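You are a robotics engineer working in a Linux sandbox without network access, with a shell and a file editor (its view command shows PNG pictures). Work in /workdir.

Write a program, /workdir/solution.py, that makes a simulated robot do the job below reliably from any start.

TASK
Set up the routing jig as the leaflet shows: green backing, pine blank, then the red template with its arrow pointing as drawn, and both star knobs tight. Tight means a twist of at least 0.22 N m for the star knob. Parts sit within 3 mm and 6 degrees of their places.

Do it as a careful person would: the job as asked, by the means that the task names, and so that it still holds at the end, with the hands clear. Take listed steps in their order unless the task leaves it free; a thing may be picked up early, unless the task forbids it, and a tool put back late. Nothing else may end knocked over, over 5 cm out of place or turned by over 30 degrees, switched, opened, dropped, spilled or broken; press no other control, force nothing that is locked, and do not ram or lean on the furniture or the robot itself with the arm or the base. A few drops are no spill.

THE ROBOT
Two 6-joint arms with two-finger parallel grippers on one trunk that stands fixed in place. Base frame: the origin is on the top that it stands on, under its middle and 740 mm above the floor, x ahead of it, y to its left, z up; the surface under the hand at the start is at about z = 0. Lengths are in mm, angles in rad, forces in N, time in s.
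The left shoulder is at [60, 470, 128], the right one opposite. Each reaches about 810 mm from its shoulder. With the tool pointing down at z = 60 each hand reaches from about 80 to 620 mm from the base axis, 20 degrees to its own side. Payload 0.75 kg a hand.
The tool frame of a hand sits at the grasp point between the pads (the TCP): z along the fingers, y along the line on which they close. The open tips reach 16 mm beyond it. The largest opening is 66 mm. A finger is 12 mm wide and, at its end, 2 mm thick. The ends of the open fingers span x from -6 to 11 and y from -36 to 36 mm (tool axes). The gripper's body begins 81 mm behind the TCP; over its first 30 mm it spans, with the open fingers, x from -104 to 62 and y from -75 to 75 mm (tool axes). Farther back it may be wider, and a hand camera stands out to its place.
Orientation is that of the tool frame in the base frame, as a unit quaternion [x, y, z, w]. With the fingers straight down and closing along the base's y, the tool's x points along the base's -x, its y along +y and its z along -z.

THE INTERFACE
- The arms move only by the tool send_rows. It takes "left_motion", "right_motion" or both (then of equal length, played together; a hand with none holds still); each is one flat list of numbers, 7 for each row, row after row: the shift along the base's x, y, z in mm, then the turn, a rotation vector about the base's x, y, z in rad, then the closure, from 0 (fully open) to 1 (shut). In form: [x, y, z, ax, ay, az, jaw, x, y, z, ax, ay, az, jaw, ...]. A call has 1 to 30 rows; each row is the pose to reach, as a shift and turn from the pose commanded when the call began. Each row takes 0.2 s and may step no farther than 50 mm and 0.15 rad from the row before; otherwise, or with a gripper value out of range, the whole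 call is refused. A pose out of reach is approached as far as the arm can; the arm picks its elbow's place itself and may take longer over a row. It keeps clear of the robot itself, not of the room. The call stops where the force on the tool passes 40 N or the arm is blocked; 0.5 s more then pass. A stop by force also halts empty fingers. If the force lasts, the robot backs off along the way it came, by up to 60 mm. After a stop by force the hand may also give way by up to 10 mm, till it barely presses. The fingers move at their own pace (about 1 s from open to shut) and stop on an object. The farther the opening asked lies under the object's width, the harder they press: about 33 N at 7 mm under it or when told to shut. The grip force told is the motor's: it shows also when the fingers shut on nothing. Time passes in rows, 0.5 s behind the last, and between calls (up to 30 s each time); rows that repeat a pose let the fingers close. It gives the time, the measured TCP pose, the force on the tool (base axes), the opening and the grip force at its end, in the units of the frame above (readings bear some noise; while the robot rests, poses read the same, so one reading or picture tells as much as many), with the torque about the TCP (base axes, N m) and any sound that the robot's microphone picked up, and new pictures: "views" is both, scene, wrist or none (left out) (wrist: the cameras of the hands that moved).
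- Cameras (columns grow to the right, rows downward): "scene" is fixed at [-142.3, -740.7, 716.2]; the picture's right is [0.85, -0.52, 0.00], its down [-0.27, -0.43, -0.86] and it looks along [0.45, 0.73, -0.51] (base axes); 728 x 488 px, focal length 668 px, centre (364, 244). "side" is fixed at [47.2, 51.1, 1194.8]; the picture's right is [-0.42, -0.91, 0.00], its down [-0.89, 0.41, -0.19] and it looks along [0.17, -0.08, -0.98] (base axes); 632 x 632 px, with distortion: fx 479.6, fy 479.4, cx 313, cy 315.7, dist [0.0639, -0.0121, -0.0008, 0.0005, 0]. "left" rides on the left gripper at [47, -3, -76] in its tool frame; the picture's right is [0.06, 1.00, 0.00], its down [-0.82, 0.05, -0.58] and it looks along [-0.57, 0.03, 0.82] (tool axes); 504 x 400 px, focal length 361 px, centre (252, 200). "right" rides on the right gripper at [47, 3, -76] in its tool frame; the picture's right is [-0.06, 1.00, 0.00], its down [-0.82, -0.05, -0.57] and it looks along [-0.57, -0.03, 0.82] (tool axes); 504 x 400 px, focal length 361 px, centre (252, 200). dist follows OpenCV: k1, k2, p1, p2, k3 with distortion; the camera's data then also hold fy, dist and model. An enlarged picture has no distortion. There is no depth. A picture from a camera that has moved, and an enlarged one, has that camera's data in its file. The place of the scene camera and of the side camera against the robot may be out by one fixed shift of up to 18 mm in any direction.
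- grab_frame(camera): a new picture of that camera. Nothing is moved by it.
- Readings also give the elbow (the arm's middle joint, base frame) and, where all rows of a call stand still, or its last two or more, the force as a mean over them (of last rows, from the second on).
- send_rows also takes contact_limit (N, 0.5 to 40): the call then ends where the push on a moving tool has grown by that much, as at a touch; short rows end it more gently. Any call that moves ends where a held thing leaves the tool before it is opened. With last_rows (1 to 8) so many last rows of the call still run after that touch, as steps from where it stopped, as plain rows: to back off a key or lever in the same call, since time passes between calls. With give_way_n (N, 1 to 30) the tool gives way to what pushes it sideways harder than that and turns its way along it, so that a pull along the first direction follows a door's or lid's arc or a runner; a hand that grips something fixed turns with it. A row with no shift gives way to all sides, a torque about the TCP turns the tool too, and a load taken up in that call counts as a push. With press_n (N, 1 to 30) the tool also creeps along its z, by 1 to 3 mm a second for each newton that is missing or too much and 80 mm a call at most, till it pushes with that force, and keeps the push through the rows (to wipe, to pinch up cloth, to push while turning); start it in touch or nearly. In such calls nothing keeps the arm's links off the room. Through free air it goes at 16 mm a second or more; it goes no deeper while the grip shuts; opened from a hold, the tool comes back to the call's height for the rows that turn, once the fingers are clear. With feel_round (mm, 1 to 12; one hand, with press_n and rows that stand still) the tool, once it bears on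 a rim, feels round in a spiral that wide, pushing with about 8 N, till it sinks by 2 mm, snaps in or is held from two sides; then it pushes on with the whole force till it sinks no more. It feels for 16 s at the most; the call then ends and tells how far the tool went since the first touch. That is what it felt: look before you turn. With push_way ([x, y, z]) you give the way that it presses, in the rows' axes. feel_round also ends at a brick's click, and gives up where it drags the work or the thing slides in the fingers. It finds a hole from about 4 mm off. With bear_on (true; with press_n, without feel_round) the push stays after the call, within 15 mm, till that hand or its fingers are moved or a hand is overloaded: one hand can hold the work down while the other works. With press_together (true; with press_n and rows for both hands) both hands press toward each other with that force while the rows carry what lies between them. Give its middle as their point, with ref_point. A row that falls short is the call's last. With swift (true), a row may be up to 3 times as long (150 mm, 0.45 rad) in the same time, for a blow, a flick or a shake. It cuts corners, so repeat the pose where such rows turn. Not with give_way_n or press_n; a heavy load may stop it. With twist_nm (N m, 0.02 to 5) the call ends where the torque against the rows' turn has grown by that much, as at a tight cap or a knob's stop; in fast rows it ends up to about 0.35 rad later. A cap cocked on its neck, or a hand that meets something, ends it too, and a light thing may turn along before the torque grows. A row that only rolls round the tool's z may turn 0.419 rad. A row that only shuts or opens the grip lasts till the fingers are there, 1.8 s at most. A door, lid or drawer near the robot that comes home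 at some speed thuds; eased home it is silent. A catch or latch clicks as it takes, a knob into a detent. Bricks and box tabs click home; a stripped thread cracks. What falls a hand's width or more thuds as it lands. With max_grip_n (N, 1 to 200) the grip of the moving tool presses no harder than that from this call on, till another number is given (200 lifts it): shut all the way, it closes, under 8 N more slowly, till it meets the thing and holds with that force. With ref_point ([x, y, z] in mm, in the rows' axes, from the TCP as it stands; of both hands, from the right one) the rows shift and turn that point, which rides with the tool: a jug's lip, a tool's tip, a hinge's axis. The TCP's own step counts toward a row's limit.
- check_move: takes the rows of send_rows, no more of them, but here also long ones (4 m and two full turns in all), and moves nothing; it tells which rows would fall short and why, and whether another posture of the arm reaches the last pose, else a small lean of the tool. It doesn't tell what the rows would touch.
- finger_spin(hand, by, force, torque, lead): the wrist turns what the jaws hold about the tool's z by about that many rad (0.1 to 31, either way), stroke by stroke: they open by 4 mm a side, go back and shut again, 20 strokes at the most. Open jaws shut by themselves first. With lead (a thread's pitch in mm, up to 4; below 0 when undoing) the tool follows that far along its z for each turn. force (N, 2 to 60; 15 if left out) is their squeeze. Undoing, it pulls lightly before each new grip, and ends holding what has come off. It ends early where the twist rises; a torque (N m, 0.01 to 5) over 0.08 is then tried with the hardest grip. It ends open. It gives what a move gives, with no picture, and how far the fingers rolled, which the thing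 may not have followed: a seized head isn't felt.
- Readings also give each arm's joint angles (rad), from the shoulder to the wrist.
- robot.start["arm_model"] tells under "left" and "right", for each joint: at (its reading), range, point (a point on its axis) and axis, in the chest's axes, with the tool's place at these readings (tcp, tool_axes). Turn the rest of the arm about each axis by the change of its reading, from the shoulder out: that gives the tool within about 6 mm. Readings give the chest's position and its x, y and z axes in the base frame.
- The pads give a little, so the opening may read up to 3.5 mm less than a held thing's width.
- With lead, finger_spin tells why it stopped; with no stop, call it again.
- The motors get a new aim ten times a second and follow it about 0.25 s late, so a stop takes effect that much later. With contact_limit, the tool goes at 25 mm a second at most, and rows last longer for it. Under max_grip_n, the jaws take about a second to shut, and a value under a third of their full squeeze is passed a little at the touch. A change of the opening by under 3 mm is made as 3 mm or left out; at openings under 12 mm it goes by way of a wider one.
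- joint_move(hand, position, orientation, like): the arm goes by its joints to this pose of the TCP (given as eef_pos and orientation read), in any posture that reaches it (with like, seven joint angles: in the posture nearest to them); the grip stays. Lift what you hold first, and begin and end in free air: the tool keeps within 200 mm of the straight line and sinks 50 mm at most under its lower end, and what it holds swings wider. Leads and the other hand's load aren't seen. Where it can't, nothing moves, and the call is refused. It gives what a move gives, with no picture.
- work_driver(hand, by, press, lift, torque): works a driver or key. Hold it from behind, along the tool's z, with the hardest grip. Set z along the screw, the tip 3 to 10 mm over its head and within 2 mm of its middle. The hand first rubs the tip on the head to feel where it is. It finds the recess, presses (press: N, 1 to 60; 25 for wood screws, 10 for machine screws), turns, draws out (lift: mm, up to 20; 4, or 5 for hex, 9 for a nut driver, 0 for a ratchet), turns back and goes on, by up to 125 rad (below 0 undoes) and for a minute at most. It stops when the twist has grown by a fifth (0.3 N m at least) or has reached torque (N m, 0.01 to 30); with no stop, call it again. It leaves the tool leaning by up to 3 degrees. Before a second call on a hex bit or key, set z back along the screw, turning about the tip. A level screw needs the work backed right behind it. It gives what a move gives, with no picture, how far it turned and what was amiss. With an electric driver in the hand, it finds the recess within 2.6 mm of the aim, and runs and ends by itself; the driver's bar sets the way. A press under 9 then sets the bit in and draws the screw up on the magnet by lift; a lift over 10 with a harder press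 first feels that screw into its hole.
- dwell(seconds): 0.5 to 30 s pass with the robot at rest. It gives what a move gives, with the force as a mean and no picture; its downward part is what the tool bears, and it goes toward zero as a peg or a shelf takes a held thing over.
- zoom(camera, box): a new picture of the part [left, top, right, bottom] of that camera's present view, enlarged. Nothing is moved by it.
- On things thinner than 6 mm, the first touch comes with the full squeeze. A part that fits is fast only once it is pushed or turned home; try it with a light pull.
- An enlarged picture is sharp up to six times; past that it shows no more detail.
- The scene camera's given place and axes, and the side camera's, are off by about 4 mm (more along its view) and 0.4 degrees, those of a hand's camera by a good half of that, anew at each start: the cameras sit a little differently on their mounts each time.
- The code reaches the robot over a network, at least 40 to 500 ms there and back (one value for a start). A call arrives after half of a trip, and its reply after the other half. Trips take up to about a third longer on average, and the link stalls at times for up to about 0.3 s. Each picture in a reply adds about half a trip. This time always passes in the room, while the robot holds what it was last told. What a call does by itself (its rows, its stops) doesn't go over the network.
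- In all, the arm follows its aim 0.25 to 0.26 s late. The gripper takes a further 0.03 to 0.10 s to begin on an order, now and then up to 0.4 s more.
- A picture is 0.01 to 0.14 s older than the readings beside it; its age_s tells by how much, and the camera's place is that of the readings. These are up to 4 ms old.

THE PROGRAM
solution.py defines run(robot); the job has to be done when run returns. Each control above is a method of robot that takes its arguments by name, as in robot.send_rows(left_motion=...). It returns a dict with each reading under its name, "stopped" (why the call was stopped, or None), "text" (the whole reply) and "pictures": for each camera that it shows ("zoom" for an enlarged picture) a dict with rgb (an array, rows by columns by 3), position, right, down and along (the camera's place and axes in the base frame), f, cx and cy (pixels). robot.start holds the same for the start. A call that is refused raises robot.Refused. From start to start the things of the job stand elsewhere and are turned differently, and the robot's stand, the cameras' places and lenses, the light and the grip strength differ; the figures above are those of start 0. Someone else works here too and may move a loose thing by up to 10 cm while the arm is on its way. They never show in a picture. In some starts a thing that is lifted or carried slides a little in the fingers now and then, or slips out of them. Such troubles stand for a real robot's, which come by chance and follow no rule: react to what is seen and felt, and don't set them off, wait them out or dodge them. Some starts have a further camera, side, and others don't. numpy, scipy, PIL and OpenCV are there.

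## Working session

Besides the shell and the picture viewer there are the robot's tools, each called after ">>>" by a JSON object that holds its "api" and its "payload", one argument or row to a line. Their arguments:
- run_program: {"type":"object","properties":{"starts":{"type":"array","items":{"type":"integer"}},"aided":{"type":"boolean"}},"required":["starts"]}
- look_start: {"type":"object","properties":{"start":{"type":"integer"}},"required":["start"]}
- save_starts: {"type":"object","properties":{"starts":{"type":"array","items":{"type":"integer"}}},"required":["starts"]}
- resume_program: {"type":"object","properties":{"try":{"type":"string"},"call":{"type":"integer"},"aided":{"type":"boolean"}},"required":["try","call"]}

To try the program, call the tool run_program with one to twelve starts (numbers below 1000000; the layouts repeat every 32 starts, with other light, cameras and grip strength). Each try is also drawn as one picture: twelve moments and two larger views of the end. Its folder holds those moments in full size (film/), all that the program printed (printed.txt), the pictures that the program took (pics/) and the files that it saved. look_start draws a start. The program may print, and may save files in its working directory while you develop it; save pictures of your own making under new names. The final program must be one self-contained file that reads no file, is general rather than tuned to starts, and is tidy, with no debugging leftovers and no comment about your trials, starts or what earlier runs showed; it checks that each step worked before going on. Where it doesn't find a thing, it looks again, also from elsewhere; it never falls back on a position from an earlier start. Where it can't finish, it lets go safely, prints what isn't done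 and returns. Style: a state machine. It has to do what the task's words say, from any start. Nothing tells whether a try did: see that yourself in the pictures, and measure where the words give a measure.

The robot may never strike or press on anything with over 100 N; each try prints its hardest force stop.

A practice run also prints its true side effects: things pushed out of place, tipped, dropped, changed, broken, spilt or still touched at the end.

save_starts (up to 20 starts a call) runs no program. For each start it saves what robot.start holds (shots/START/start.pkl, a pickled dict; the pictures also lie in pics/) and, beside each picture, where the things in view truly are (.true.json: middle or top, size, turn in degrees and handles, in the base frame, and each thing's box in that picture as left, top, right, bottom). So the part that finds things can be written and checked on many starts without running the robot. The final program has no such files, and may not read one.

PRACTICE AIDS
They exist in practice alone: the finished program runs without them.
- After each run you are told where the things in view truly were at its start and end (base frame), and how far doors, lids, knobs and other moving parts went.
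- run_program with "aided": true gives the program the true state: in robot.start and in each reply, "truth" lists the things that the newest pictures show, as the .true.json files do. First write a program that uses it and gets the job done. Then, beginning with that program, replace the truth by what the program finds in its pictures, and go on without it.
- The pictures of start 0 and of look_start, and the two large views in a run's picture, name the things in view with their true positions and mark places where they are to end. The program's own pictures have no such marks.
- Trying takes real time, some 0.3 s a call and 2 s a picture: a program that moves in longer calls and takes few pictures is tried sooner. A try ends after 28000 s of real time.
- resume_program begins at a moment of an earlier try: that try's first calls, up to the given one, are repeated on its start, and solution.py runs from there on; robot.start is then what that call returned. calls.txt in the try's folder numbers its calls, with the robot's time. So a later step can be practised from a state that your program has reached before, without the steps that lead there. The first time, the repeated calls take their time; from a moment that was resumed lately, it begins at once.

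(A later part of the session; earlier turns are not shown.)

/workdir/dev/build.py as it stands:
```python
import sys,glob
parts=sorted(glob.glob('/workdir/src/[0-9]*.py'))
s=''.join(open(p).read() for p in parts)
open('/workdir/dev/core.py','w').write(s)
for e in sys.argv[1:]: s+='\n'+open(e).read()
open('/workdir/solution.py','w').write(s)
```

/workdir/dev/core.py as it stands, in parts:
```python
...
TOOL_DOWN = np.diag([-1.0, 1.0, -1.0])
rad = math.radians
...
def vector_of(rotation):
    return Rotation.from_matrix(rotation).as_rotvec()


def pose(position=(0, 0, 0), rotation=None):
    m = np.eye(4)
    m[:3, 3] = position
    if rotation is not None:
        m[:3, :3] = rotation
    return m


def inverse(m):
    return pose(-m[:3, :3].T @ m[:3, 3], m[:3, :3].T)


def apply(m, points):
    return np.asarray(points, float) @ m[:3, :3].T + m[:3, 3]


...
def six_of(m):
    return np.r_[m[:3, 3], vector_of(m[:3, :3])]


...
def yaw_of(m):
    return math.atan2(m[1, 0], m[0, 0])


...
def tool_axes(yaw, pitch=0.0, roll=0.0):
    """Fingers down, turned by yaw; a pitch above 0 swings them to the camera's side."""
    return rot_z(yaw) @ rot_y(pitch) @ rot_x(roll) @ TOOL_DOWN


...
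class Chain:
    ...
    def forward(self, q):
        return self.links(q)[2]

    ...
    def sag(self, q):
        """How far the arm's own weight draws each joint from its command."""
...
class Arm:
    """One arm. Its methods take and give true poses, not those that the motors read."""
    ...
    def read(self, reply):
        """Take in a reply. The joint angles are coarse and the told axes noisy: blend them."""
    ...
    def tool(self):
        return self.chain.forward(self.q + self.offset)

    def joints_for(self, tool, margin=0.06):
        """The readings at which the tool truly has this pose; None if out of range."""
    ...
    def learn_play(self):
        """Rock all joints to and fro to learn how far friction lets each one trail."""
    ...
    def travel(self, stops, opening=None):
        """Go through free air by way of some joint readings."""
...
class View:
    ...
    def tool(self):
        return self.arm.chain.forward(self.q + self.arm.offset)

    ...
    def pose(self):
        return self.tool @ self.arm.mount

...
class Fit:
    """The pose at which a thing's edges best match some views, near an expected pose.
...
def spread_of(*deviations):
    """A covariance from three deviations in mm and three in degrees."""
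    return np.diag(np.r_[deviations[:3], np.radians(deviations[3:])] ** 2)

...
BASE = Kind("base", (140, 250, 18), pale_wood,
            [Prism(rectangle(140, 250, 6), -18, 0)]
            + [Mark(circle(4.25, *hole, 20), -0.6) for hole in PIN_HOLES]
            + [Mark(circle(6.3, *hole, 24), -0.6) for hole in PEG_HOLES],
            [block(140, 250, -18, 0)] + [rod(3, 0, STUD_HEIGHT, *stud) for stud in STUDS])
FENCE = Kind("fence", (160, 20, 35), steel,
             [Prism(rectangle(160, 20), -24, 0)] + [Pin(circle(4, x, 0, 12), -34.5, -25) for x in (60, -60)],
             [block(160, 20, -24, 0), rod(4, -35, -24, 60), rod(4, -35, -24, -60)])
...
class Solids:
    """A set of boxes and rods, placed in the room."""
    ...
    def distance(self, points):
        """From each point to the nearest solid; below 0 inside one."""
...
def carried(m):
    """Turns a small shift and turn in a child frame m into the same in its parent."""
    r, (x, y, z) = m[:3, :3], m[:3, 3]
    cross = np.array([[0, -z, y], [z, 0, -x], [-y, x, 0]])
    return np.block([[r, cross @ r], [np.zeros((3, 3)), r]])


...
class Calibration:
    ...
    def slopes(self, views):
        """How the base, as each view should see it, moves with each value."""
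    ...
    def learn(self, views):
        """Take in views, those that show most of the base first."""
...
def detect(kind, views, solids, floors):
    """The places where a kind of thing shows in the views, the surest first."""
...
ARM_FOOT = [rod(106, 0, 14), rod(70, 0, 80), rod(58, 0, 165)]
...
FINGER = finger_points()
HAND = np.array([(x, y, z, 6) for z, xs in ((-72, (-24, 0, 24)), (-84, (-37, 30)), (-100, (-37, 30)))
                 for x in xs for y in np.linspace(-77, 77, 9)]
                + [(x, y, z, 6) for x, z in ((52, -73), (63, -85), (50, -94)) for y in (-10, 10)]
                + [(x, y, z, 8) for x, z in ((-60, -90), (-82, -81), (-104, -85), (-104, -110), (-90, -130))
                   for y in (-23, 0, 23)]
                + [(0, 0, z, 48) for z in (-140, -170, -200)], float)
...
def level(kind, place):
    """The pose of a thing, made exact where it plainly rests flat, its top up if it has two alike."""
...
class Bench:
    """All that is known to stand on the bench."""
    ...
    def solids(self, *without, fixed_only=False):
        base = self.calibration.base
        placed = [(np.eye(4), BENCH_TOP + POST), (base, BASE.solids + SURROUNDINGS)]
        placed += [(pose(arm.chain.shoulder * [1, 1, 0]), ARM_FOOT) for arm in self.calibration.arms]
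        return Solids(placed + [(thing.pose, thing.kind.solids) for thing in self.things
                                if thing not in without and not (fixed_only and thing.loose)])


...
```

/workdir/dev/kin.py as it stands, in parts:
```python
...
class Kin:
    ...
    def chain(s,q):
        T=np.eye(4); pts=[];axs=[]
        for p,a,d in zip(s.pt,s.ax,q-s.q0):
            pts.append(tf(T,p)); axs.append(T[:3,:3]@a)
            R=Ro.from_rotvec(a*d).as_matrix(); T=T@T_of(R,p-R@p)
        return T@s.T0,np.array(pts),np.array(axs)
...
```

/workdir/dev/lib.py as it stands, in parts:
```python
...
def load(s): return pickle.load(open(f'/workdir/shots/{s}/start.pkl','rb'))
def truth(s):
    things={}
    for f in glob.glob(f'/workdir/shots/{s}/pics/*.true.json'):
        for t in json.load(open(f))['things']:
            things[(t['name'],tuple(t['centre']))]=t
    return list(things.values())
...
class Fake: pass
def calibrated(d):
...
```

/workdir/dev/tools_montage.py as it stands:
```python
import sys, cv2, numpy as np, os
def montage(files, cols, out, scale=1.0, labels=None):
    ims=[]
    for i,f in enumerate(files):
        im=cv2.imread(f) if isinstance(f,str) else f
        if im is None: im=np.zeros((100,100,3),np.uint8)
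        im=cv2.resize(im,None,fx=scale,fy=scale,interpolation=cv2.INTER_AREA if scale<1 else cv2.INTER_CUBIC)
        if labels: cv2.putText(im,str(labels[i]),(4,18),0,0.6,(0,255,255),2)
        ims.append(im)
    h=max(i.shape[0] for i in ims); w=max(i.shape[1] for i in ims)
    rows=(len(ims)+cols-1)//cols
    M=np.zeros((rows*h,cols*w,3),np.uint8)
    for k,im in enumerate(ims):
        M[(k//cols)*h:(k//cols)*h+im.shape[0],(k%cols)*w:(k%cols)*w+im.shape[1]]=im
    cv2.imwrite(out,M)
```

```bash
cd /workdir/dev; python3 -c "
from lib import *; from core import *
B,OK=pickle.load(open('guard.pkl','rb'))
print(max(x['q'][0] for x in OK),min(x['q'][0] for x in OK))
for x in B:
    if -1.13<x['q'][0]<1.32 and x['q'][2]<2.6: print(x['p'],x['q'])
print(np.percentile([x['q'][2] for x in OK],[50,90,99,100]))
for s in range(0,32,3):
    r=Fake(); r.start=load(s); print(s,[np.round(Arm(r,h).chain.shoulder) for h in('left','right')])
print(Arm(r,'left').chain.limits, Arm(r,'left').chain.crank)
"
cat > an22.py <<'EOF'
from lib import *; from core import *
import sys
for run in sys.argv[1:]:
    C,arms,V=calibrated(run)
    print(run,np.degrees(arms['left'].offset),C.values[6:12],C.base[:2,3])
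    W=[v for v in V if v.tag in('low','loaded')]
    for v in W:
        sl=C.slopes([v])[0]; sp=sl@C.spread@sl.T
        f=Fit(BASE,C.base,spread_of(2,2,2,.4,.4,.5),[v],tries=60); 
        here=pose(apply(inverse(C.base),v.tool[:3,3])*[1,1,0])
        d=six_of(inverse(here)@inverse(C.base)@f.pose@here)
        cc=carried(inverse(here))
        print(v.tag,np.round(v.tool[:3,3]),'%4.0f'%np.degrees(yaw_of(v.tool@pose(rotation=TOOL_DOWN))),'s%.2f n%.2f'%(f.support,f.seen),d*[1,1,1,57,57,57],np.sqrt(np.diag(cc@f.spread@cc.T))[:3],np.sqrt(np.diag(cc@sp@cc.T))[:3])
EOF
python3 an22.py 012_start0 012_start22
```

```text
1.3507005946326756 -1.167547017761704
[60.   45.96 40.  ] [1.2  0.45 1.87 0.99 1.16 0.93]
[190.32 382.45  90.  ] [ 0.86 -0.47  2.53 -0.22  1.25 -0.85]
[203.81 451.46  40.  ] [-0.26  0.16  2.38  0.28  1.45  0.21]
[ 83.87 -44.64  40.  ] [1.26 0.51 1.76 1.2  0.82 1.19]
[182.51 394.33  10.  ] [ 0.99  0.25  2.41 -0.32  1.32 -0.19]
[216.97 466.86  10.  ] [-0.33 -0.    2.53  0.3   1.09  0.35]
[ 57.   238.04 280.  ] [ 1.31 -0.96  2.33  0.38  0.97 -0.5 ]
[198.08 411.4   90.  ] [ 0.4  -0.62  2.59 -0.    1.17  2.12]
[211.88 439.04  40.  ] [ 0.53 -0.1   2.49 -0.27  1.22 -0.37]
[168.88 485.69 160.  ] [ 1.07 -0.61  2.59 -0.56  1.84  2.45]
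[208.98 472.37  90.  ] [-0.02 -0.63  2.6  -0.    1.17 -1.25]
[117.82 403.66 160.  ] [-0.12 -0.82  2.54  0.38  1.79  0.83]
[141.95 374.29  90.  ] [ 0.91 -0.27  2.44 -0.03  1.49 -0.05]
[208.85 451.48  90.  ] [ 0.12 -0.62  2.59 -0.    1.17 -0.86]
[123.55 336.34  90.  ] [ 1.13 -0.63  2.6  -0.    1.17  1.24]
[207.03 440.28  90.  ] [ 0.51 -0.25  2.42 -0.24  1.44 -0.4 ]
[199.06 486.18  40.  ] [ 0.12  0.18  2.35 -0.17  1.48 -0.13]
[211.66 393.19  10.  ] [ 0.03 -0.02  2.56  0.43  1.03  0.5 ]
[1.91 2.43 2.69 2.85]
0 [array([ 60., 470., 128.]), array([  60., -470.,  128.])]
3 [array([ 60., 470., 128.]), array([  60., -470.,  128.])]
6 [array([ 60., 470., 128.]), array([  60., -470.,  128.])]
9 [array([ 60., 470., 128.]), array([  60., -470.,  128.])]
12 [array([ 60., 470., 128.]), array([  60., -470.,  128.])]
15 [array([ 60., 470., 128.]), array([  60., -470.,  128.])]
18 [array([ 60., 470., 128.]), array([  60., -470.,  128.])]
21 [array([ 60., 470., 128.]), array([  60., -470.,  128.])]
24 [array([ 60., 470., 128.]), array([  60., -470.,  128.])]
27 [array([ 60., 470., 128.]), array([  60., -470.,  128.])]
30 [array([ 60., 470., 128.]), array([  60., -470.,  128.])]
[[-3.05  3.05]
 [-1.82  1.22]
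 [ 0.03  3.11]
 [-3.05  3.05]
 [-1.83  2.2 ]
 [-3.05  3.05]] 0.19607066670277773
012_start0 [ 0.14 -0.49  0.69  0.05 -0.8  -2.8 ] [-0.2   0.26  0.05 -0.    0.    0.  ] [386.87 244.56]
low [422. 244.  97.]   90 s0.99 n0.34 [ 0.16 -0.46  0.62 -0.15  0.   -0.02] [0.12 0.29 0.31] [0.37 0.47 0.42]
low [356. 288.  96.]   90 s0.98 n0.38 [ 0.32 -0.41  0.11 -0.17 -0.    0.02] [0.09 0.12 0.26] [0.42 0.4  0.27]
low [386. 163. 115.]   90 s0.99 n0.68 [-0.49 -0.08  1.13 -0.19  0.06 -0.05] [0.09 0.12 0.19] [0.43 0.43 0.45]
low [383. 325. 135.]   91 s0.98 n0.24 [ 0.17 -0.4   0.08  0.    0.05 -0.03] [0.14 0.15 0.26] [0.41 0.33 0.26]
low [348. 202. 170.]   90 s0.99 n0.68 [-0.08 -0.44  0.81 -0.25  0.07  0.01] [0.09 0.13 0.38] [0.3  0.32 0.31]
low [428. 244.  98.]    0 s0.98 n0.29 [ 0.46 -0.59  0.43  0.04 -0.05 -0.06] [0.09 0.15 0.2 ] [0.39 0.61 0.43]
low [353. 288.  98.]   -0 s1.00 n0.39 [ 0.6  -0.41  0.08 -0.18  0.   -0.11] [0.09 0.09 0.15] [0.42 0.49 0.26]
low [386. 163. 111.]   -1 s0.98 n0.27 [-0.05 -0.64  0.8  -0.14 -0.12 -0.02] [0.24 0.16 0.49] [0.48 0.55 0.46]
low [386. 324. 136.]    0 s1.00 n0.30 [-0.02 -0.73  0.14 -0.22 -0.   -0.06] [0.25 0.17 0.51] [0.39 0.44 0.26]
low [352. 198. 172.]   -0 s0.99 n0.42 [-0.01 -0.58  0.47 -0.2   0.08 -0.02] [0.12 0.11 0.3 ] [0.33 0.43 0.32]
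low [425. 244.  96.]  -90 s0.99 n0.31 [-0.04 -0.75  0.68 -0.1   0.04 -0.16] [0.14 0.31 0.43] [0.45 0.53 0.43]
low [352. 290.  98.]  -90 s1.00 n0.72 [ 0.45 -0.38  0.31 -0.18  0.07 -0.13] [0.07 0.09 0.19] [0.41 0.42 0.26]
low [387. 166. 114.]  -91 s1.00 n0.26 [-0.11 -0.88  1.24 -0.16  0.13 -0.04] [0.12 0.13 0.21] [0.59 0.48 0.46]
low [389. 323. 133.]  -90 s1.00 n0.69 [ 0.25 -0.7   0.1  -0.06  0.04 -0.15] [0.1  0.12 0.23] [0.35 0.37 0.27]
low [350. 199. 175.]  -90 s1.00 n0.43 [-0.11 -0.24  0.82 -0.06  0.08 -0.12] [0.1  0.15 0.45] [0.47 0.35 0.31]
low [425. 244.  96.] -180 s0.99 n0.49 [-0.06 -0.66  0.49 -0.11  0.06 -0.13] [0.07 0.1  0.19] [0.42 0.41 0.43]
low [353. 289.  99.] -180 s1.00 n0.34 [-0.   -0.42  0.27 -0.08  0.14 -0.1 ] [0.1  0.1  0.17] [0.39 0.34 0.26]
low [386. 165. 109.]  179 s1.00 n0.30 [-0.23 -0.65  1.06 -0.08  0.14 -0.17] [0.21 0.14 0.36] [0.55 0.37 0.46]
low [387. 325. 136.] -179 s0.99 n0.38 [ 0.38 -0.43  0.47 -0.03 -0.13 -0.03] [0.23 0.14 0.45] [0.33 0.26 0.26]
low [350. 200. 171.]  179 s1.00 n0.44 [-0.13 -0.17  0.67 -0.09  0.19 -0.11] [0.11 0.12 0.3 ] [0.42 0.28 0.31]
loaded [432. 241. 134.]   90 s0.44 n0.31 [ 0.14 -0.32  0.32 -0.15  0.13 -0.13] [0.18 0.42 0.58] [0.31 0.42 0.41]
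loaded [355. 289. 167.]   90 s0.60 n0.35 [ 0.39 -0.1   0.41  0.02  0.1  -0.04] [0.15 0.35 0.48] [0.31 0.29 0.24]
loaded [423. 244. 133.]   -0 s0.93 n0.41 [ 0.11 -0.76  0.32 -0.09  0.02 -0.13] [0.09 0.13 0.19] [0.33 0.55 0.4 ]
loaded [353. 290. 166.]    0 s0.50 n0.37 [ 0.29 -0.18  0.21  0.04 -0.03 -0.03] [0.32 0.2  0.27] [0.3  0.37 0.24]
loaded [424. 246. 134.]  -90 s0.60 n0.32 [ 0.12 -0.78  0.66 -0.04  0.06 -0.05] [0.15 0.42 0.52] [0.41 0.47 0.4 ]
loaded [353. 292. 165.]  -90 s0.46 n0.49 [ 0.18 -0.07  0.23 -0.12  0.06 -0.13] [0.14 0.27 0.46] [0.3  0.3  0.24]
loaded [423. 243. 134.]  180 s0.89 n0.26 [-0.19 -0.54  0.56 -0.12 -0.07 -0.17] [0.1  0.12 0.18] [0.37 0.33 0.4 ]
loaded [354. 288. 168.]  180 s0.65 n0.45 [ 0.21 -0.23  0.32  0.02  0.03 -0.06] [0.16 0.22 0.3 ] [0.28 0.24 0.24]
012_start22 [-1.26 -0.05 -0.07  3.47  0.15 -0.68] [-0.19 -0.19  0.04 -0.    0.    0.  ] [338.01 193.43]
low [377. 192.  95.]   91 s0.99 n0.33 [ 0.22  0.05  0.37 -0.06  0.09 -0.01] [0.12 0.3  0.35] [0.35 0.43 0.35]
low [307. 238.  97.]   91 s0.98 n0.40 [ 0.27 -0.01  0.11 -0.09  0.11 -0.01] [0.09 0.11 0.25] [0.34 0.41 0.24]
low [335. 111. 114.]   90 s0.99 n0.68 [ 0.34  0.01  0.42 -0.09  0.12 -0.03] [0.09 0.12 0.18] [0.38 0.4  0.4 ]
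low [335. 270. 138.]   90 s1.00 n0.33 [ 0.27 -0.12 -0.04  0.04  0.13  0.14] [0.11 0.1  0.23] [0.3  0.33 0.23]
low [300. 151. 169.]   90 s0.99 n0.68 [-0.05 -0.04  0.53 -0.14  0.17 -0.04] [0.09 0.12 0.35] [0.29 0.34 0.3 ]
low [376. 195.  98.]    0 s1.00 n0.29 [ 0.52  0.36 -0.24 -0.01  0.01  0.06] [0.1  0.13 0.2 ] [0.38 0.43 0.35]
low [307. 240.  99.]    0 s1.00 n0.39 [ 0.66  0.4  -0.09 -0.09  0.15 -0.  ] [0.09 0.09 0.14] [0.36 0.4  0.24]
low [338. 111. 113.]   -0 s1.00 n0.29 [ 0.41  0.24  0.16 -0.07  0.02 -0.  ] [0.16 0.11 0.36] [0.42 0.41 0.4 ]
low [335. 272. 140.]   -0 s1.00 n0.33 [ 0.38  0.33  0.45 -0.05  0.07 -0.  ] [0.26 0.17 0.51] [0.3  0.33 0.23]
low [300. 147. 170.]   -0 s0.99 n0.43 [ 0.79  0.07  0.2  -0.11  0.09 -0.02] [0.12 0.1  0.28] [0.31 0.33 0.3 ]
low [377. 196.  97.]  -90 s0.99 n0.32 [ 0.69  0.27  0.34  0.05  0.13 -0.1 ] [0.14 0.31 0.39] [0.4  0.34 0.35]
low [307. 239.  95.]  -90 s1.00 n0.73 [ 0.63 -0.07  0.25 -0.08  0.23 -0.09] [0.07 0.09 0.18] [0.38 0.34 0.24]
low [337. 115. 112.]  -90 s1.00 n0.26 [ 0.6  -0.08  0.51 -0.06  0.23 -0.03] [0.12 0.14 0.2 ] [0.45 0.33 0.4 ]
low [335. 271. 143.]  -90 s1.00 n0.71 [ 0.46 -0.25  0.17 -0.04  0.19 -0.  ] [0.1  0.12 0.23] [0.3  0.25 0.23]
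low [304. 147. 170.]  -90 s1.00 n0.43 [ 0.41 -0.17  0.23 -0.01  0.13 -0.04] [0.1  0.15 0.42] [0.34 0.27 0.3 ]
low [375. 195.  96.]  180 s0.99 n0.49 [-0.01 -0.27  0.   -0.07  0.22 -0.06] [0.08 0.1  0.19] [0.35 0.35 0.35]
low [302. 237.  97.] -180 s1.00 n0.34 [ 0.39 -0.21 -0.05  0.05  0.22 -0.07] [0.1  0.1  0.16] [0.34 0.37 0.24]
low [336. 113. 108.] -180 s1.00 n0.30 [ 0.35 -0.5   0.47  0.1   0.18 -0.15] [0.21 0.14 0.36] [0.4  0.35 0.4 ]
low [338. 272. 137.] -180 s1.00 n0.39 [ 0.07 -0.36  0.28  0.04 -0.1   0.01] [0.23 0.15 0.45] [0.28 0.27 0.24]
low [301. 149. 172.]  180 s1.00 n0.45 [ 0.4  -0.02  0.04  0.04  0.2  -0.12] [0.11 0.12 0.29] [0.3 0.3 0.3]
```

```bash
cd /workdir/dev; cat > an23.py <<'EOF'
from lib import *; from core import *
import sys
for run in sys.argv[1:]:
    C,arms,V=calibrated(run)
    W=[v for v in V if v.tag in('low',)]
    for sel in ([0,6,12,18],range(20)):
        C.learn([W[i] for i in sel])
        print(run,np.degrees(arms['left'].offset),C.values[6:9],np.degrees(C.values[9:12]),C.base[:2,3],np.degrees(C.values[26]))
        D=[]
        for v in W+[v for v in V if v.tag=='view' and v in C.sightings]:
            f=Fit(BASE,C.base,spread_of(1,1,1,.2,.2,.3),[v],tries=30); 
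            here=pose(apply(inverse(C.base),v.tool[:3,3])*[1,1,0])
            D.append(six_of(inverse(here)@inverse(C.base)@f.pose@here)*[1,1,1,57,57,57])
        D=np.array(D); print(' low mean',D[:20].mean(0),'sd',D[:20].std(0),'max',np.abs(D[:20]).max(0)); print(' survey',D[20:].mean(0),D[20:].std(0))
        S=Bench(C).solids()
        f=detect(FENCE,[v for v in V if v.tag=='view'],S,[0])[0]; P=level(FENCE,f.pose); print(' survey fence',f.pose[:3,3])
        N=[v for v in V if v.tag=='near'][0]
        for sp in (spread_of(2,2,.8,.7,.7,2),spread_of(3,2,.05,.05,.05,2)):
            g=Fit(FENCE,P,sp,[N],tries=40); print('  near',six_of(inverse(P)@g.pose)*[1,1,1,57,57,57],g.pose[:3,3],g.support)
    for v in V:
        if v.tag=='loaded': last=v
    if 'start0' in run: print(last.tool)
EOF
python3 an23.py 012_start0 012_start22; grep -v route ../runs/012_start0/out.txt | tail -8
```

```text
012_start0 [ 0.02 -0.4   0.77  0.1  -0.96 -2.91] [-0.33  0.25 -0.59] [-0.05  0.1   0.16] [387.42 244.47] -0.02429727514590678
 low mean [-0.07 -0.04  0.09 -0.1   0.04 -0.04] sd [0.21 0.16 0.29 0.06 0.05 0.05] max [0.54 0.33 0.71 0.25 0.13 0.14]
 survey [-0.14  0.11 -0.27 -0.06 -0.02 -0.02] [0.28 0.22 0.52 0.07 0.04 0.06]
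 survey fence [164.65  98.06  34.93]
  near [-2.73 -0.84 -1.86  0.17  0.04  0.18] [164.03  95.35  33.14] 1.0
  near [-0.97 -0.76 -0.02  0.   -0.01  0.2 ] [164.65  96.99  34.98] 0.9032258064516129
012_start0 [ 0.01 -0.24  0.67  0.04 -0.92 -2.87] [-0.33  0.7  -0.93] [-0.02  0.09  0.15] [387.71 244.65] -0.036769352772796624
 low mean [ 0.03 -0.03  0.05 -0.05  0.05 -0.  ] sd [0.18 0.14 0.24 0.04 0.04 0.05] max [0.39 0.28 0.53 0.14 0.13 0.08]
 survey [-0.16  0.23 -0.24 -0.04 -0.02  0.02] [0.34 0.31 0.51 0.05 0.05 0.07]
 survey fence [165.21  98.19  35.27]
  near [-3.02 -0.77 -1.9   0.18  0.02  0.09] [164.38  95.24  33.1 ] 1.0
  near [-1.21 -0.7  -0.02  0.   -0.01  0.09] [165.03  96.93  34.98] 0.8870967741935484
[[  1.     0.    -0.01 355.01]
 [  0.    -1.     0.   288.58]
 [ -0.01  -0.    -1.   166.66]
 [  0.     0.     0.     1.  ]]
012_start22 [-1.18 -0.01 -0.04  3.41  0.06 -0.57] [-0.43 -0.29 -0.35] [-0.26  0.19  0.21] [338.27 193.2 ] 0.1185873991515938
 low mean [ 0.05 -0.09  0.02 -0.01  0.06 -0.03] sd [0.14 0.19 0.19 0.03 0.05 0.05] max [0.37 0.38 0.43 0.07 0.18 0.13]
 survey [-0.06  0.03 -0.05 -0.    0.02  0.  ] [0.17 0.28 0.24 0.05 0.05 0.04]
 survey fence [173.87 -65.32  36.01]
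  near [-2.34  0.08 -1.6   0.04  0.63  0.14] [173.19 -67.61  33.4 ] 0.9666666666666667
  near [-1.55 -0.14 -0.02  0.01  0.    0.05] [173.52 -66.86  34.98] 0.975
012_start22 [-1.19 -0.   -0.04  3.41  0.06 -0.54] [-0.54 -0.11 -0.31] [-0.23  0.2   0.23] [338.34 193.2 ] 0.11317258937139804
 low mean [ 0.02 -0.02  0.04 -0.01  0.06 -0.  ] sd [0.15 0.15 0.18 0.03 0.04 0.05] max [0.4  0.35 0.4  0.08 0.15 0.14]
 survey [-0.1   0.06 -0.03 -0.    0.02  0.02] [0.19 0.28 0.25 0.05 0.05 0.04]
 survey fence [173.97 -65.28  36.06]
  near [-2.41  0.14 -1.59  0.03  0.6   0.18] [173.22 -67.62  33.41] 0.9666666666666667
  near [-1.61 -0.08 -0.02  0.01  0.    0.11] [173.54 -66.86  34.98] 0.9666666666666667
plan left 0.16 True [164.  98.  35.] [ 3.3  0.  -2. ] [425. 245.  42.]
STATE APPROACH fence t 132.2 84.0
near [ 3.14  1.18 -1.58 -0.17 -0.13  0.24] s1.00 n0.67
STATE GRASP fence t 135.3 84.0
at grasp [-1.84  0.55 -0.29 -0.09 -0.25 -0.18] [ 0. -1.  1.]
shut 19.4 [-1.27  0.08 -0.44  0.05 -0.09 -0.19]
held [-0.73 -0.15 -0.84 -0.17 -0.54  0.17] s0.87 n0.51 w 19.4
STATE CARRY fence t 144.2 84.0
```

```bash
cd /workdir/dev; cat > an24.py <<'EOF'
from lib import *; from core import *
B,OK=pickle.load(open('guard.pkl','rb'))
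sh=np.array([60,470,128.])
foot=Solids([(pose(sh*[1,1,0]),ARM_FOOT)])
def segd(P,a,b):
    t=np.clip((P-a)@(b-a)/((b-a)@(b-a)),0,1); return np.linalg.norm(P-a-t[:,None]*(b-a),axis=1)
def feats(x):
    g=np.array([1,1 if x['s']=='left' else -1,1]); T=x['T']
    H=apply(T,HAND[:,:3])*g; F=apply(T,np.vstack([FINGER[:,:3]+[0,33,0],(FINGER[:,:3]+[0,33,0])*[1,-1,1]]))*g
    return [(foot.distance(H)-HAND[:,3]).min(),foot.distance(F).min(),(segd(H,sh,x['e'])-HAND[:,3]).min(),(segd(H,x['e'],x['e']+(x['w']-x['e'])*.7)-HAND[:,3]).min(),np.linalg.norm(x['w']-sh)]
for x in B:
    if -1.13<x['q'][0]<1.32: print(np.round(x['p']),x['q'],np.round(feats(x)))
F=np.array([feats(x) for x in OK]); print(np.percentile(F,[0,.5,1,2,5],axis=0))
EOF
python3 an24.py
```

```text
[60. 46. 40.] [1.2  0.45 1.87 0.99 1.16 0.93] [224. 246. 250.  42. 407.]
[171. 416.  90.] [ 0.45 -0.74  2.65 -0.    1.23  0.2 ] [  4.  38.  70.  42. 204.]
[246. 472.  10.] [-0.01 -0.24  2.65 -0.    0.73  1.12] [ 31.  32.  99.  42. 203.]
[148. 356. 160.] [-0.46 -0.93  2.72  0.8   1.72 -2.  ] [  8.  12.  43.  42. 183.]
[238. 478.  40.] [ 0.51 -0.26  2.65 -0.58  1.02  2.3 ] [ 25.  35.  94.  42. 204.]
[190. 382.  90.] [ 0.86 -0.47  2.53 -0.22  1.25 -0.85] [ 22.  37.  87.  42. 239.]
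[204. 451.  40.] [-0.26  0.16  2.38  0.28  1.45  0.21] [ 75.  17. 138.  42. 280.]
[136. 352.  90.] [ 1.   -0.67  2.62 -0.    1.19  2.08] [ -1.  14.  64.  42. 214.]
[147. 328.  10.] [ 1.02 -0.31  2.71 -0.    0.74 -0.89] [ 20.  19.  88.  42. 186.]
[205. 342.  10.] [ 0.72 -0.21  2.63 -0.    0.73 -1.8 ] [ 38.  38. 108.  42. 211.]
[263. 428.  10.] [ 0.7  -0.1   2.65 -0.74  0.82 -0.85] [ 41.  35. 122.  42. 204.]
[254. 432.  10.] [ 0.46 -0.21  2.66 -0.4   0.72 -1.32] [ 35.  37. 109.  42. 202.]
[118. 317.  40.] [ 1.21 -0.43  2.67 -0.    0.9   2.07] [ 15.  26.  73.  42. 198.]
[ 84. -45.  40.] [1.26 0.51 1.76 1.2  0.82 1.19] [286. 323. 252.  42. 429.]
[147. 267.  40.] [ 0.41 -0.07  2.71  1.08  1.03  0.59] [ 31.  47. 113.  42. 187.]
[170. 405.  90.] [ 0.54 -0.72  2.64 -0.    1.22 -0.17] [  6.  43.  73.  42. 206.]
[183. 394.  10.] [ 0.99  0.25  2.41 -0.32  1.32 -0.19] [ 57.   0. 141.  42. 271.]
[163. 400.  40.] [ 0.57 -0.36  2.65  0.02  1.12  0.05] [ 22.  15.  80.  42. 205.]
[217. 467.  10.] [-0.33 -0.    2.53  0.3   1.09  0.35] [ 46.  13. 120.  42. 239.]
[176. 419.  40.] [ 0.43 -0.35  2.64 -0.01  1.11 -0.04] [ 24.  17.  82.  42. 207.]
[ 57. 238. 280.] [ 1.31 -0.96  2.33  0.38  0.97 -0.5 ] [133. 172. 194.  42. 293.]
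[241. 338.  40.] [-0.12 -0.12  2.77  1.19  0.97 -2.53] [ 28.  51. 108.  42. 170.]
[198. 411.  90.] [ 0.4  -0.62  2.59 -0.    1.17  2.12] [  6.  24.  73.  42. 221.]
[175. 352.  40.] [ 0.8  -0.43  2.67 -0.    0.9  -0.72] [ 35.  33.  93.  42. 199.]
[212. 439.  40.] [ 0.53 -0.1   2.49 -0.27  1.22 -0.37] [ 58.  21. 118.  42. 248.]
[169. 486. 160.] [ 1.07 -0.61  2.59 -0.56  1.84  2.45] [ 17.  -4.  51.  39. 221.]
[209. 472.  90.] [-0.02 -0.63  2.6  -0.    1.17 -1.25] [  4.  24.  70.  42. 220.]
[117. 263.  40.] [ 0.53 -0.06  2.69  1.02  1.07  0.57] [ 31.  43. 112.  42. 192.]
[286. 510.  90.] [-0.87 -0.47  2.79  1.14  0.96  1.05] [ 38.  76.  98.  42. 165.]
[190. 395.  40.] [ 0.53 -0.49  2.71 -0.    0.92 -0.35] [ 24.  29.  82.  42. 187.]
[118. 404. 160.] [-0.12 -0.82  2.54  0.38  1.79  0.83] [ 39. -11.  60.  41. 236.]
[142. 374.  90.] [ 0.91 -0.27  2.44 -0.03  1.49 -0.05] [ 54.  42. 112.  42. 263.]
[225. 410.  40.] [ 0.35 -0.39  2.64 -0.    0.89  2.33] [ 33.  42.  91.  42. 208.]
[209. 451.  90.] [ 0.12 -0.62  2.59 -0.    1.17 -0.86] [ 15.  30.  83.  42. 221.]
[220. 387.  40.] [ 0.48 -0.37  2.62 -0.    0.89  1.88] [ 32.  40.  90.  42. 212.]
[124. 336.  90.] [ 1.13 -0.63  2.6  -0.    1.17  1.24] [  3.  23.  69.  42. 219.]
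[207. 440.  90.] [ 0.51 -0.25  2.42 -0.24  1.44 -0.4 ] [ 60.  45. 119.  42. 268.]
[231. 318.  40.] [-0.   -0.11  2.76  1.21  0.96  0.61] [ 30.  53. 112.  42. 172.]
[240. 409.  10.] [ 0.33 -0.23  2.64 -0.    0.73 -1.21] [ 34.  35. 103.  42. 207.]
[213. 383.  40.] [ 0.23 -0.34  2.63  0.31  0.94  1.11] [ 35.  36.  94.  42. 210.]
[ 85. 300.  40.] [ 1.12 -0.45  2.71  0.34  0.86  1.53] [ 14.  29.  72.  42. 187.]
[160. 336.  40.] [ 0.93 -0.42  2.66  0.    0.9   0.57] [ 47.  38. 105.  42. 201.]
[199. 486.  40.] [ 0.12  0.18  2.35 -0.17  1.48 -0.13] [ 93.  19. 137.  42. 288.]
[224. 331.  10.] [ 0.24 -0.19  2.75  0.92  0.65 -2.08] [ 31.  40. 111.  42. 176.]
[128. 354.  40.] [ 1.04 -0.57  2.75  0.    0.95 -0.18] [  6.  21.  64.  42. 174.]
[248. 498.  10.] [-0.15 -0.23  2.64  0.    0.73  1.22] [ 34.  35. 103.  42. 207.]
[209. 369.  40.] [ 0.59 -0.37  2.62  0.    0.89  1.09] [ 34.  40.  92.  42. 212.]
[129. 348.  10.] [ 1.2  -0.21  2.66 -0.12  0.94 -0.31] [ 35.   7.  98.  42. 201.]
[212. 393.  10.] [ 0.03 -0.02  2.56  0.43  1.03  0.5 ] [ 34.  21. 108.  42. 230.]
[[ -0.56 -15.68  49.04  25.02 144.96]
 [ 20.22   3.65  72.86  34.6  180.99]
 [ 30.53  18.43  80.65  35.21 192.78]
 [ 39.47  34.75  93.62  36.47 208.42]
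 [ 61.    59.9  119.71  39.45 235.32]]
```

```bash
cd /workdir/dev; python3 -c "
from lib import *
N=('aluminum fence','fiberboard backing','pine blank','arrow template','stop peg','spacer collar','star knob')
for s in range(32):
    for t in truth(s):
        if t['name'] in N:
            c=np.array(t['centre']); d=c[:2]-[60,470]; r=np.hypot(*d); h=-np.arctan2(d[1],d[0])
            if r<215 or h>1.27: print(s,t['name'],c,'r %.0f h %.2f'%(r,h),t['yaw'],t['tilt'])
"
```

```text
0 aluminum fence [166.  99.  18.] r 386 h 1.29 -113.0 0
0 star knob [230. 448.  12.] r 171 h 0.13 61.0 0
1 pine blank [ 196. -168.   10.] r 652 h 1.36 8.0 0
1 stop peg [177.   7.  20.] r 478 h 1.32 171.0 0
1 stop peg [119.   8.  20.] r 466 h 1.44 -50.0 0
1 star knob [166. 304.  12.] r 197 h 1.00 9.0 0
1 star knob [109. 222.  12.] r 253 h 1.38 -168.0 0
2 aluminum fence [125. 116.  18.] r 360 h 1.39 43.0 0
2 spacer collar [153. 380.   5.] r 129 h 0.77 -130.0 0
2 spacer collar [190. -45.   5.] r 531 h 1.32 105.0 0
2 star knob [123.  -7.  12.] r 481 h 1.44 163.0 0
3 pine blank [157. -11.  10.] r 491 h 1.37 -174.0 0
3 arrow template [263. 466.  16.] r 203 h 0.02 2.0 0
3 spacer collar [239. 545.   5.] r 194 h -0.40 -130.0 0
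3 spacer collar [ 22. 293.   5.] r 181 h 1.78 85.0 0
3 star knob [134. 289.  12.] r 196 h 1.18 -67.0 0
5 fiberboard backing [268. 523.   6.] r 215 h -0.25 12.0 0
5 spacer collar [87. 93.  5.] r 378 h 1.50 24.0 0
5 stop peg [ 197. -169.   20.] r 654 h 1.36 -95.0 0
5 star knob [179. 326.  12.] r 187 h 0.88 88.0 0
6 pine blank [213. -91.  10.] r 581 h 1.30 -5.0 0
6 spacer collar [109. 138.   5.] r 336 h 1.42 29.0 0
6 star knob [124. 339.  12.] r 146 h 1.12 -17.0 0
7 stop peg [148. -46.  20.] r 523 h 1.40 113.0 0
7 spacer collar [97.  1.  5.] r 470 h 1.49 172.0 0
7 spacer collar [118. 159.   5.] r 316 h 1.39 120.0 0
7 star knob [200.   2.  12.] r 488 h 1.28 164.0 0
8 arrow template [263. 406.  16.] r 213 h 0.31 26.0 0
8 stop peg [217. -63.  20.] r 556 h 1.28 -90.0 0
8 star knob [136. 220.  12.] r 261 h 1.28 95.0 0
9 star knob [127.  44.  12.] r 431 h 1.41 -110.0 0
10 stop peg [173.  37.  20.] r 448 h 1.32 106.0 0
10 stop peg [218. 361.  20.] r 192 h 0.60 -102.0 0
10 star knob [200. 419.  12.] r 149 h 0.35 -153.0 0
11 aluminum fence [165.  94.  18.] r 390 h 1.30 9.0 0
11 spacer collar [ 98. 268.   5.] r 206 h 1.38 -177.0 0
12 aluminum fence [93. 30. 18.] r 441 h 1.50 -102.0 0
12 spacer collar [198. 346.   5.] r 186 h 0.73 160.0 0
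13 pine blank [ 221. -112.   10.] r 604 h 1.30 0.0 0
14 aluminum fence [192. -29.  10.] r 516 h 1.31 89.0 90
14 spacer collar [229. 384.   5.] r 190 h 0.47 -167.0 0
16 fiberboard backing [222. 523.   6.] r 170 h -0.32 68.0 0
16 spacer collar [153.  95.   5.] r 386 h 1.33 -163.0 0
17 pine blank [ 175. -122.   10.] r 603 h 1.38 -176.0 0
17 spacer collar [182.   7.   5.] r 479 h 1.31 -44.0 0
18 fiberboard backing [264. 493.   6.] r 205 h -0.11 47.0 0
18 stop peg [151. 115.  20.] r 366 h 1.32 -6.0 0
18 stop peg [103. 128.  20.] r 345 h 1.45 19.0 0
18 star knob [141. 304.  12.] r 185 h 1.12 158.0 0
19 fiberboard backing [244. 521.   6.] r 191 h -0.27 170.0 0
19 star knob [213. 394.  12.] r 171 h 0.46 -145.0 0
19 star knob [115. 202.  12.] r 274 h 1.37 -94.0 0
20 stop peg [123.  80.  20.] r 395 h 1.41 42.0 0
20 spacer collar [212. 346.   5.] r 196 h 0.68 -11.0 0
21 stop peg [112.  79.  20.] r 394 h 1.44 22.0 0
21 spacer collar [113. 261.   5.] r 216 h 1.32 -110.0 0
22 aluminum fence [173. -63.  18.] r 545 h 1.36 82.0 0
22 star knob [182.  57.  12.] r 431 h 1.28 -83.0 0
23 aluminum fence [140. 158.  18.] r 322 h 1.32 51.0 0
23 spacer collar [174.  93.   5.] r 394 h 1.28 90.0 0
23 star knob [197. -41.  12.] r 529 h 1.31 -42.0 0
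24 star knob [133. 183.  12.] r 296 h 1.32 138.0 0
25 stop peg [159.  69.  20.] r 413 h 1.33 17.0 0
25 spacer collar [167. 313.   5.] r 190 h 0.97 -153.0 0
25 star knob [ 98. 214.  12.] r 259 h 1.42 -102.0 0
26 star knob [133. 285.  12.] r 199 h 1.19 -122.0 0
27 aluminum fence [173.  -3.  18.] r 486 h 1.34 -46.0 0
27 star knob [140. 154.  12.] r 326 h 1.32 -148.0 0
28 star knob [201. 383.  12.] r 166 h 0.55 77.0 0
28 star knob [120. 128.  12.] r 347 h 1.40 -46.0 0
29 spacer collar [225. 451.   5.] r 166 h 0.11 26.0 0
29 star knob [198. 373.  12.] r 169 h 0.61 -102.0 0
30 spacer collar [269. 433.   5.] r 212 h 0.18 151.0 0
30 star knob [189. 346.  12.] r 179 h 0.77 -138.0 0
31 aluminum fence [122. 155.  18.] r 321 h 1.38 -2.0 0
31 stop peg [107. -24.  20.] r 496 h 1.48 -178.0 0
31 spacer collar [169. 362.   5.] r 153 h 0.78 2.0 0
```

```bash
cd /workdir/dev; cat > exp8.py <<'EOF'
def run(robot):
    import pickle
    a=Arm(robot,'left'); ch=a.chain
    a.travel([a.joints_for(pose([330,400,280],tool_axes(0)))]); a.learn_play()
    a.travel([a.joints_for(pose([350,200,170],tool_axes(rad(-90))))])
    c=a.q+a.wind-ch.sag(a.q); c0=c.copy(); out=[]; sg=np.array([1,-1,-1,1,1,1.]); sc=np.array([.6,1,1,.5,.5,.8])
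    def cmd(seq,tag):
        nonlocal c
        f=ch.forward(c); rows=[]
        for x in seq:
            c=c0+x*sg*sc; T=ch.forward(c); rows+=[*(T[:3,3]-f[:3,3]),*vector_of(T[:3,:3]@f[:3,:3].T),0.]
        r=robot.send_rows(left_motion=[float(v) for v in rows],views='none'); a.read(r); out.append((tag,list(seq),(a.q-c0+ch.sag(a.q)*-1)*sg/sc,r['time'],a.force))
    x=0
    for i in range(8): x+=.004; cmd([x],'up')
    for i in range(4): cmd([x],'hold')
    for i in range(12): x-=.004; cmd([x],'down')
    for i in range(3): cmd([x]*10,'hold2')
    for i in range(3): x+=.012; cmd([x],'up')
    x+=.02; cmd([x,x,x-.01],'relax'); x-=.01
    for i in range(3): cmd([x],'hold')
    for goal in (0,0,.003,.003,-.003,.001,.02,.02):
        cmd([goal+d for d in (.02,.02,-.016,-.016,.012,.012,-.008,-.008,.004,.004,0)],'degauss')
    for goal in (0,0,.003,.003,-.003,.001,.02,.02):
        cmd([goal+d for d in (.03,.03,.02,.01,0,-.005,-.01)],'same')
    pickle.dump((out,a.play),open('fr.pkl','wb'))
EOF
cd ..; python3 dev/build.py dev/exp8.py
```

```text
(no output)
```

>>> {"api": "run_program", "payload": {
  "starts": [0]
}}

```text
start 0: the program ran to its end; ended at 83 s after 56 calls; force stops 0; side effects: none; picture: runs/014_start0/film.png
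truly, at the start (base frame, mm): aluminum fence middle [166.0, 99.0, 18.0], turned -113.0 degrees; fiberboard backing middle [541.0, 512.0, 6.0], turned -5.0 degrees; pine blank middle [306.0, -65.0, 10.0], turned -179.0 degrees; arrow template middle [374.0, 423.0, 16.0], turned -6.0 degrees; stop peg middle [472.0, 271.0, 20.0], turned 157.0 degrees; spacer collar middle [279.0, 145.0, 5.0], turned -176.0 degrees; stop peg middle [489.0, 192.0, 20.0], turned 24.0 degrees; spacer collar middle [412.0, 496.0, 5.0], turned 138.0 degrees; star knob middle [230.0, 448.0, 12.0], turned 61.0 degrees; star knob middle [259.0, 321.0, 12.0], turned -114.0 degrees; thumb nut middle [424.0, -401.0, 149.0], turned -90.0 degrees; lantern roof middle [378.0, -355.0, 165.0], turned -90.0 degrees; amber pane middle [378.0, -401.0, 78.0], turned 0.0 degrees; thumb nut middle [332.0, -309.0, 149.0], turned -90.0 degrees; amber pane middle [332.0, -355.0, 78.0], turned -90.0 degrees; amber pane middle [378.0, -309.0, 78.0], turned -180.0 degrees
truly, at the end (base frame, mm): aluminum fence middle [166.0, 99.0, 18.0], turned -113.0 degrees; fiberboard backing middle [541.0, 512.0, 6.0], turned -5.0 degrees; pine blank middle [306.0, -65.0, 10.0], turned -179.0 degrees; arrow template middle [374.0, 423.0, 16.0], turned -6.0 degrees; stop peg middle [472.0, 271.0, 20.0], turned 157.0 degrees; spacer collar middle [279.0, 145.0, 5.0], turned -176.0 degrees; stop peg middle [489.0, 192.0, 20.0], turned 24.0 degrees; spacer collar middle [412.0, 496.0, 5.0], turned 138.0 degrees; star knob middle [230.0, 448.0, 12.0], turned 61.0 degrees; star knob middle [259.0, 321.0, 12.0], turned -114.0 degrees; thumb nut middle [424.0, -401.0, 149.0], turned -90.0 degrees; lantern roof middle [378.0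, -355.0, 165.0], turned -90.0 degrees; amber pane middle [378.0, -401.0, 78.0], turned 0.0 degrees; thumb nut middle [332.0, -309.0, 149.0], turned -90.0 degrees; amber pane middle [332.0, -355.0, 78.0], turned -90.0 degrees; amber pane middle [378.0, -309.0, 78.0], turned -180.0 degrees
```

```bash
cd /workdir/dev; python3 -c "
from lib import *
O,play=pickle.load(open(glob.glob('../runs/014*/fr.pkl')[0],'rb')); print(play*1000)
for tag,seq,q,t,F in O: print('%-7s %5.1f t%.1f'%(tag,seq[-1]*1000,t),np.round(q*1000,1),F)
"
```

```text
[ 5.4  10.07  7.73  2.91  0.5   5.82]
up        4.0 t11.4 [ 3.7  0.4  0.4  0.  -1.3  0. ] [-0.1  0.7  0.3]
up        8.0 t12.2 [ 3.9  0.6  5.8  0.1 12.8  0. ] [-1.   1.5 -1.5]
up       12.0 t13.0 [ 4.8  0.8  7.6 10.7 13.2 -0.2] [ 0.7 -0.5 -2.7]
up       16.0 t14.0 [ 9.3  1.1 19.3  9.7 34.   7. ] [ 0.3  0.7 -1.7]
up       20.0 t14.8 [12.2  8.4 19.5 17.6 21.9 13.4] [ 0.5 -0.9 -0.9]
up       24.0 t15.7 [18.  10.  25.  17.6 37.3 15.9] [-0.3 -0.5 -1.4]
up       28.0 t16.4 [23.7 18.3 26.3 22.1 27.3 15.9] [ 2.   0.2 -1.5]
up       32.0 t17.2 [24.2 21.  28.4 32.1 30.9 25.9] [ 1.  -0.5 -1.5]
hold     32.0 t18.1 [24.8 22.1 28.4 32.5 30.2 26. ] [ 0.4 -0.1 -1. ]
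hold     32.0 t18.9 [24.6 22.7 28.2 32.4 30.8 26. ] [ 1.2 -0.5 -1.5]
hold     32.0 t19.7 [24.6 22.9 28.6 32.4 30.5 26. ] [ 0.2 -0.1 -1.4]
hold     32.0 t20.5 [24.8 22.8 29.7 32.5 31.7 26. ] [ 1.2  0.4 -1.5]
down     28.0 t21.3 [25.3 22.8 30.  32.8 27.  26. ] [ 1.3 -1.2 -0.9]
down     24.0 t22.1 [26.3 23.2 30.4 21.9 27.  26.2] [ 1.9 -2.   0.2]
down     20.0 t22.9 [26.2 23.4 29.7 17.6 20.5 25.8] [-0.5 -0.8  0.9]
down     16.0 t23.7 [26.3 23.2 23.3 17.2 13.6 25.8] [ 0.8 -0.2  0.8]
down     12.0 t24.5 [18.3 23.3 19.5 13.7  9.4 11.1] [ 0.2 -0.4  1.3]
down      8.0 t25.3 [12.9 18.1 14.7 14.6 12.5  7.3] [-1.1 -0.2  0.6]
down      4.0 t26.1 [ 9.8 18.   7.7  9.7 -1.6  7.1] [-0.8 -1.5  1.5]
down      0.0 t26.9 [ 4.  14.3  5.2 10.  -8.8  4.4] [-0.3 -0.5  1.8]
down     -4.0 t27.7 [ 3.8  4.2  2.7 -2.6 -1.4  4.5] [-1.1  1.  -0.2]
down     -8.0 t28.5 [ 0.6  0.2  2.1 -2.1 -8.6  2. ] [0.2 0.  1. ]
down    -12.0 t29.3 [ -5.7  -1.2  -3.3  -2.9 -18.8 -10.2] [-0.3 -0.5  1.7]
down    -16.0 t30.1 [-10.1  -8.1  -4.9 -16.7 -11.2 -12.8] [-1.4  0.3  0.3]
hold2   -16.0 t32.7 [-10.7  -8.1  -6.3 -17.  -12.2 -12.9] [ 0.4 -0.1  0.6]
hold2   -16.0 t35.3 [-10.6  -8.6  -6.9 -17.  -11.6 -12.9] [-0.5  0.5  0.9]
hold2   -16.0 t37.9 [-10.8  -9.5  -6.8 -17.1 -11.  -12.9] [-0.7  0.7  0.8]
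up       -4.0 t38.7 [ -8.3  -9.1  -2.1 -14.3   5.6 -12.7] [-1.   1.2 -0.9]
up        8.0 t39.5 [ 4.  -4.  11.  -0.   8.6  2.3] [ 1.5 -1.3 -0.8]
up       20.0 t40.3 [16.5  2.2 22.8 10.9 27.4  8.7] [ 0.7  0.9 -1.7]
relax    30.0 t41.5 [35.3 26.3 33.5 31.8 16.3 30.9] [ 1.8 -1.9  0. ]
hold     30.0 t42.3 [35.3 26.3 33.5 31.8 16.3 30.9] [ 1.9 -2.1  0.3]
hold     30.0 t43.1 [35.3 26.4 33.3 31.8 16.7 30.9] [ 1.1 -1.4  0.3]
hold     30.0 t43.9 [35.3 26.4 33.3 31.8 16.7 30.9] [ 1.6 -1.9  0.5]
degauss   0.0 t46.7 [-1.5 -5.9  4.4 -0.4 -4.2 -1.5] [ 1.5 -2.3 -0.1]
degauss   0.0 t49.6 [-4.2  0.1  8.   4.1 -6.2 -0.3] [ 1.4 -1.1  1. ]
degauss   3.0 t52.4 [-1.2  2.2  5.7  3.7  2.7 -0.4] [ 0.4 -0.9  0.1]
degauss   3.0 t55.2 [ 1.1 -1.3  7.4  4.6 -1.9 -0.3] [ 0.6 -1.4  0.3]
degauss  -3.0 t58.0 [-6.7 -3.1 -3.   0.3 -8.9 -4.2] [ 0.5 -1.1 -0.2]
degauss   1.0 t60.8 [ 0.9  0.7  5.7  0.3 -5.3  2. ] [ 1.8 -2.2  0.2]
degauss  20.0 t63.6 [20.4 18.1 30.5 16.9 18.9 19.8] [ 0.9 -1.1 -0.2]
degauss  20.0 t66.4 [21.6 19.2 28.5 17.8 15.7 19.5] [ 2.3 -1.7 -0.3]
same    -10.0 t68.4 [  0.1   0.2   0.1 -10.2  -9.   -4.1] [-0.5  0.2  1.1]
same    -10.0 t70.5 [  0.   -0.1  -0.2  -2.8 -10.8  -0.5] [ 0.7 -0.6  2.1]
same     -7.0 t72.5 [  3.7   5.6  -0.6  -2.9 -14.5   6.7] [ 0.7 -0.7  1.4]
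same     -7.0 t74.5 [ 3.4  3.4  4.7 -2.1 -1.2  2.2] [-1.3 -0.1  0.8]
same    -13.0 t76.5 [ -3.9  -2.1  -2.7 -15.4 -14.6  -1.6] [ 0.3 -0.2  1.7]
same     -9.0 t78.6 [ 0.1 -0.1  4.  -5.9 -4.8 -1.3] [ 1.  -0.6  1.4]
same     10.0 t80.6 [18.8 22.9 19.3 14.3 16.9  8.5] [ 0.3 -1.4  0.9]
same     10.0 t82.5 [16.3 21.9 23.3 18.4 14.  19.5] [-0.1 -0.4  2.3]
```

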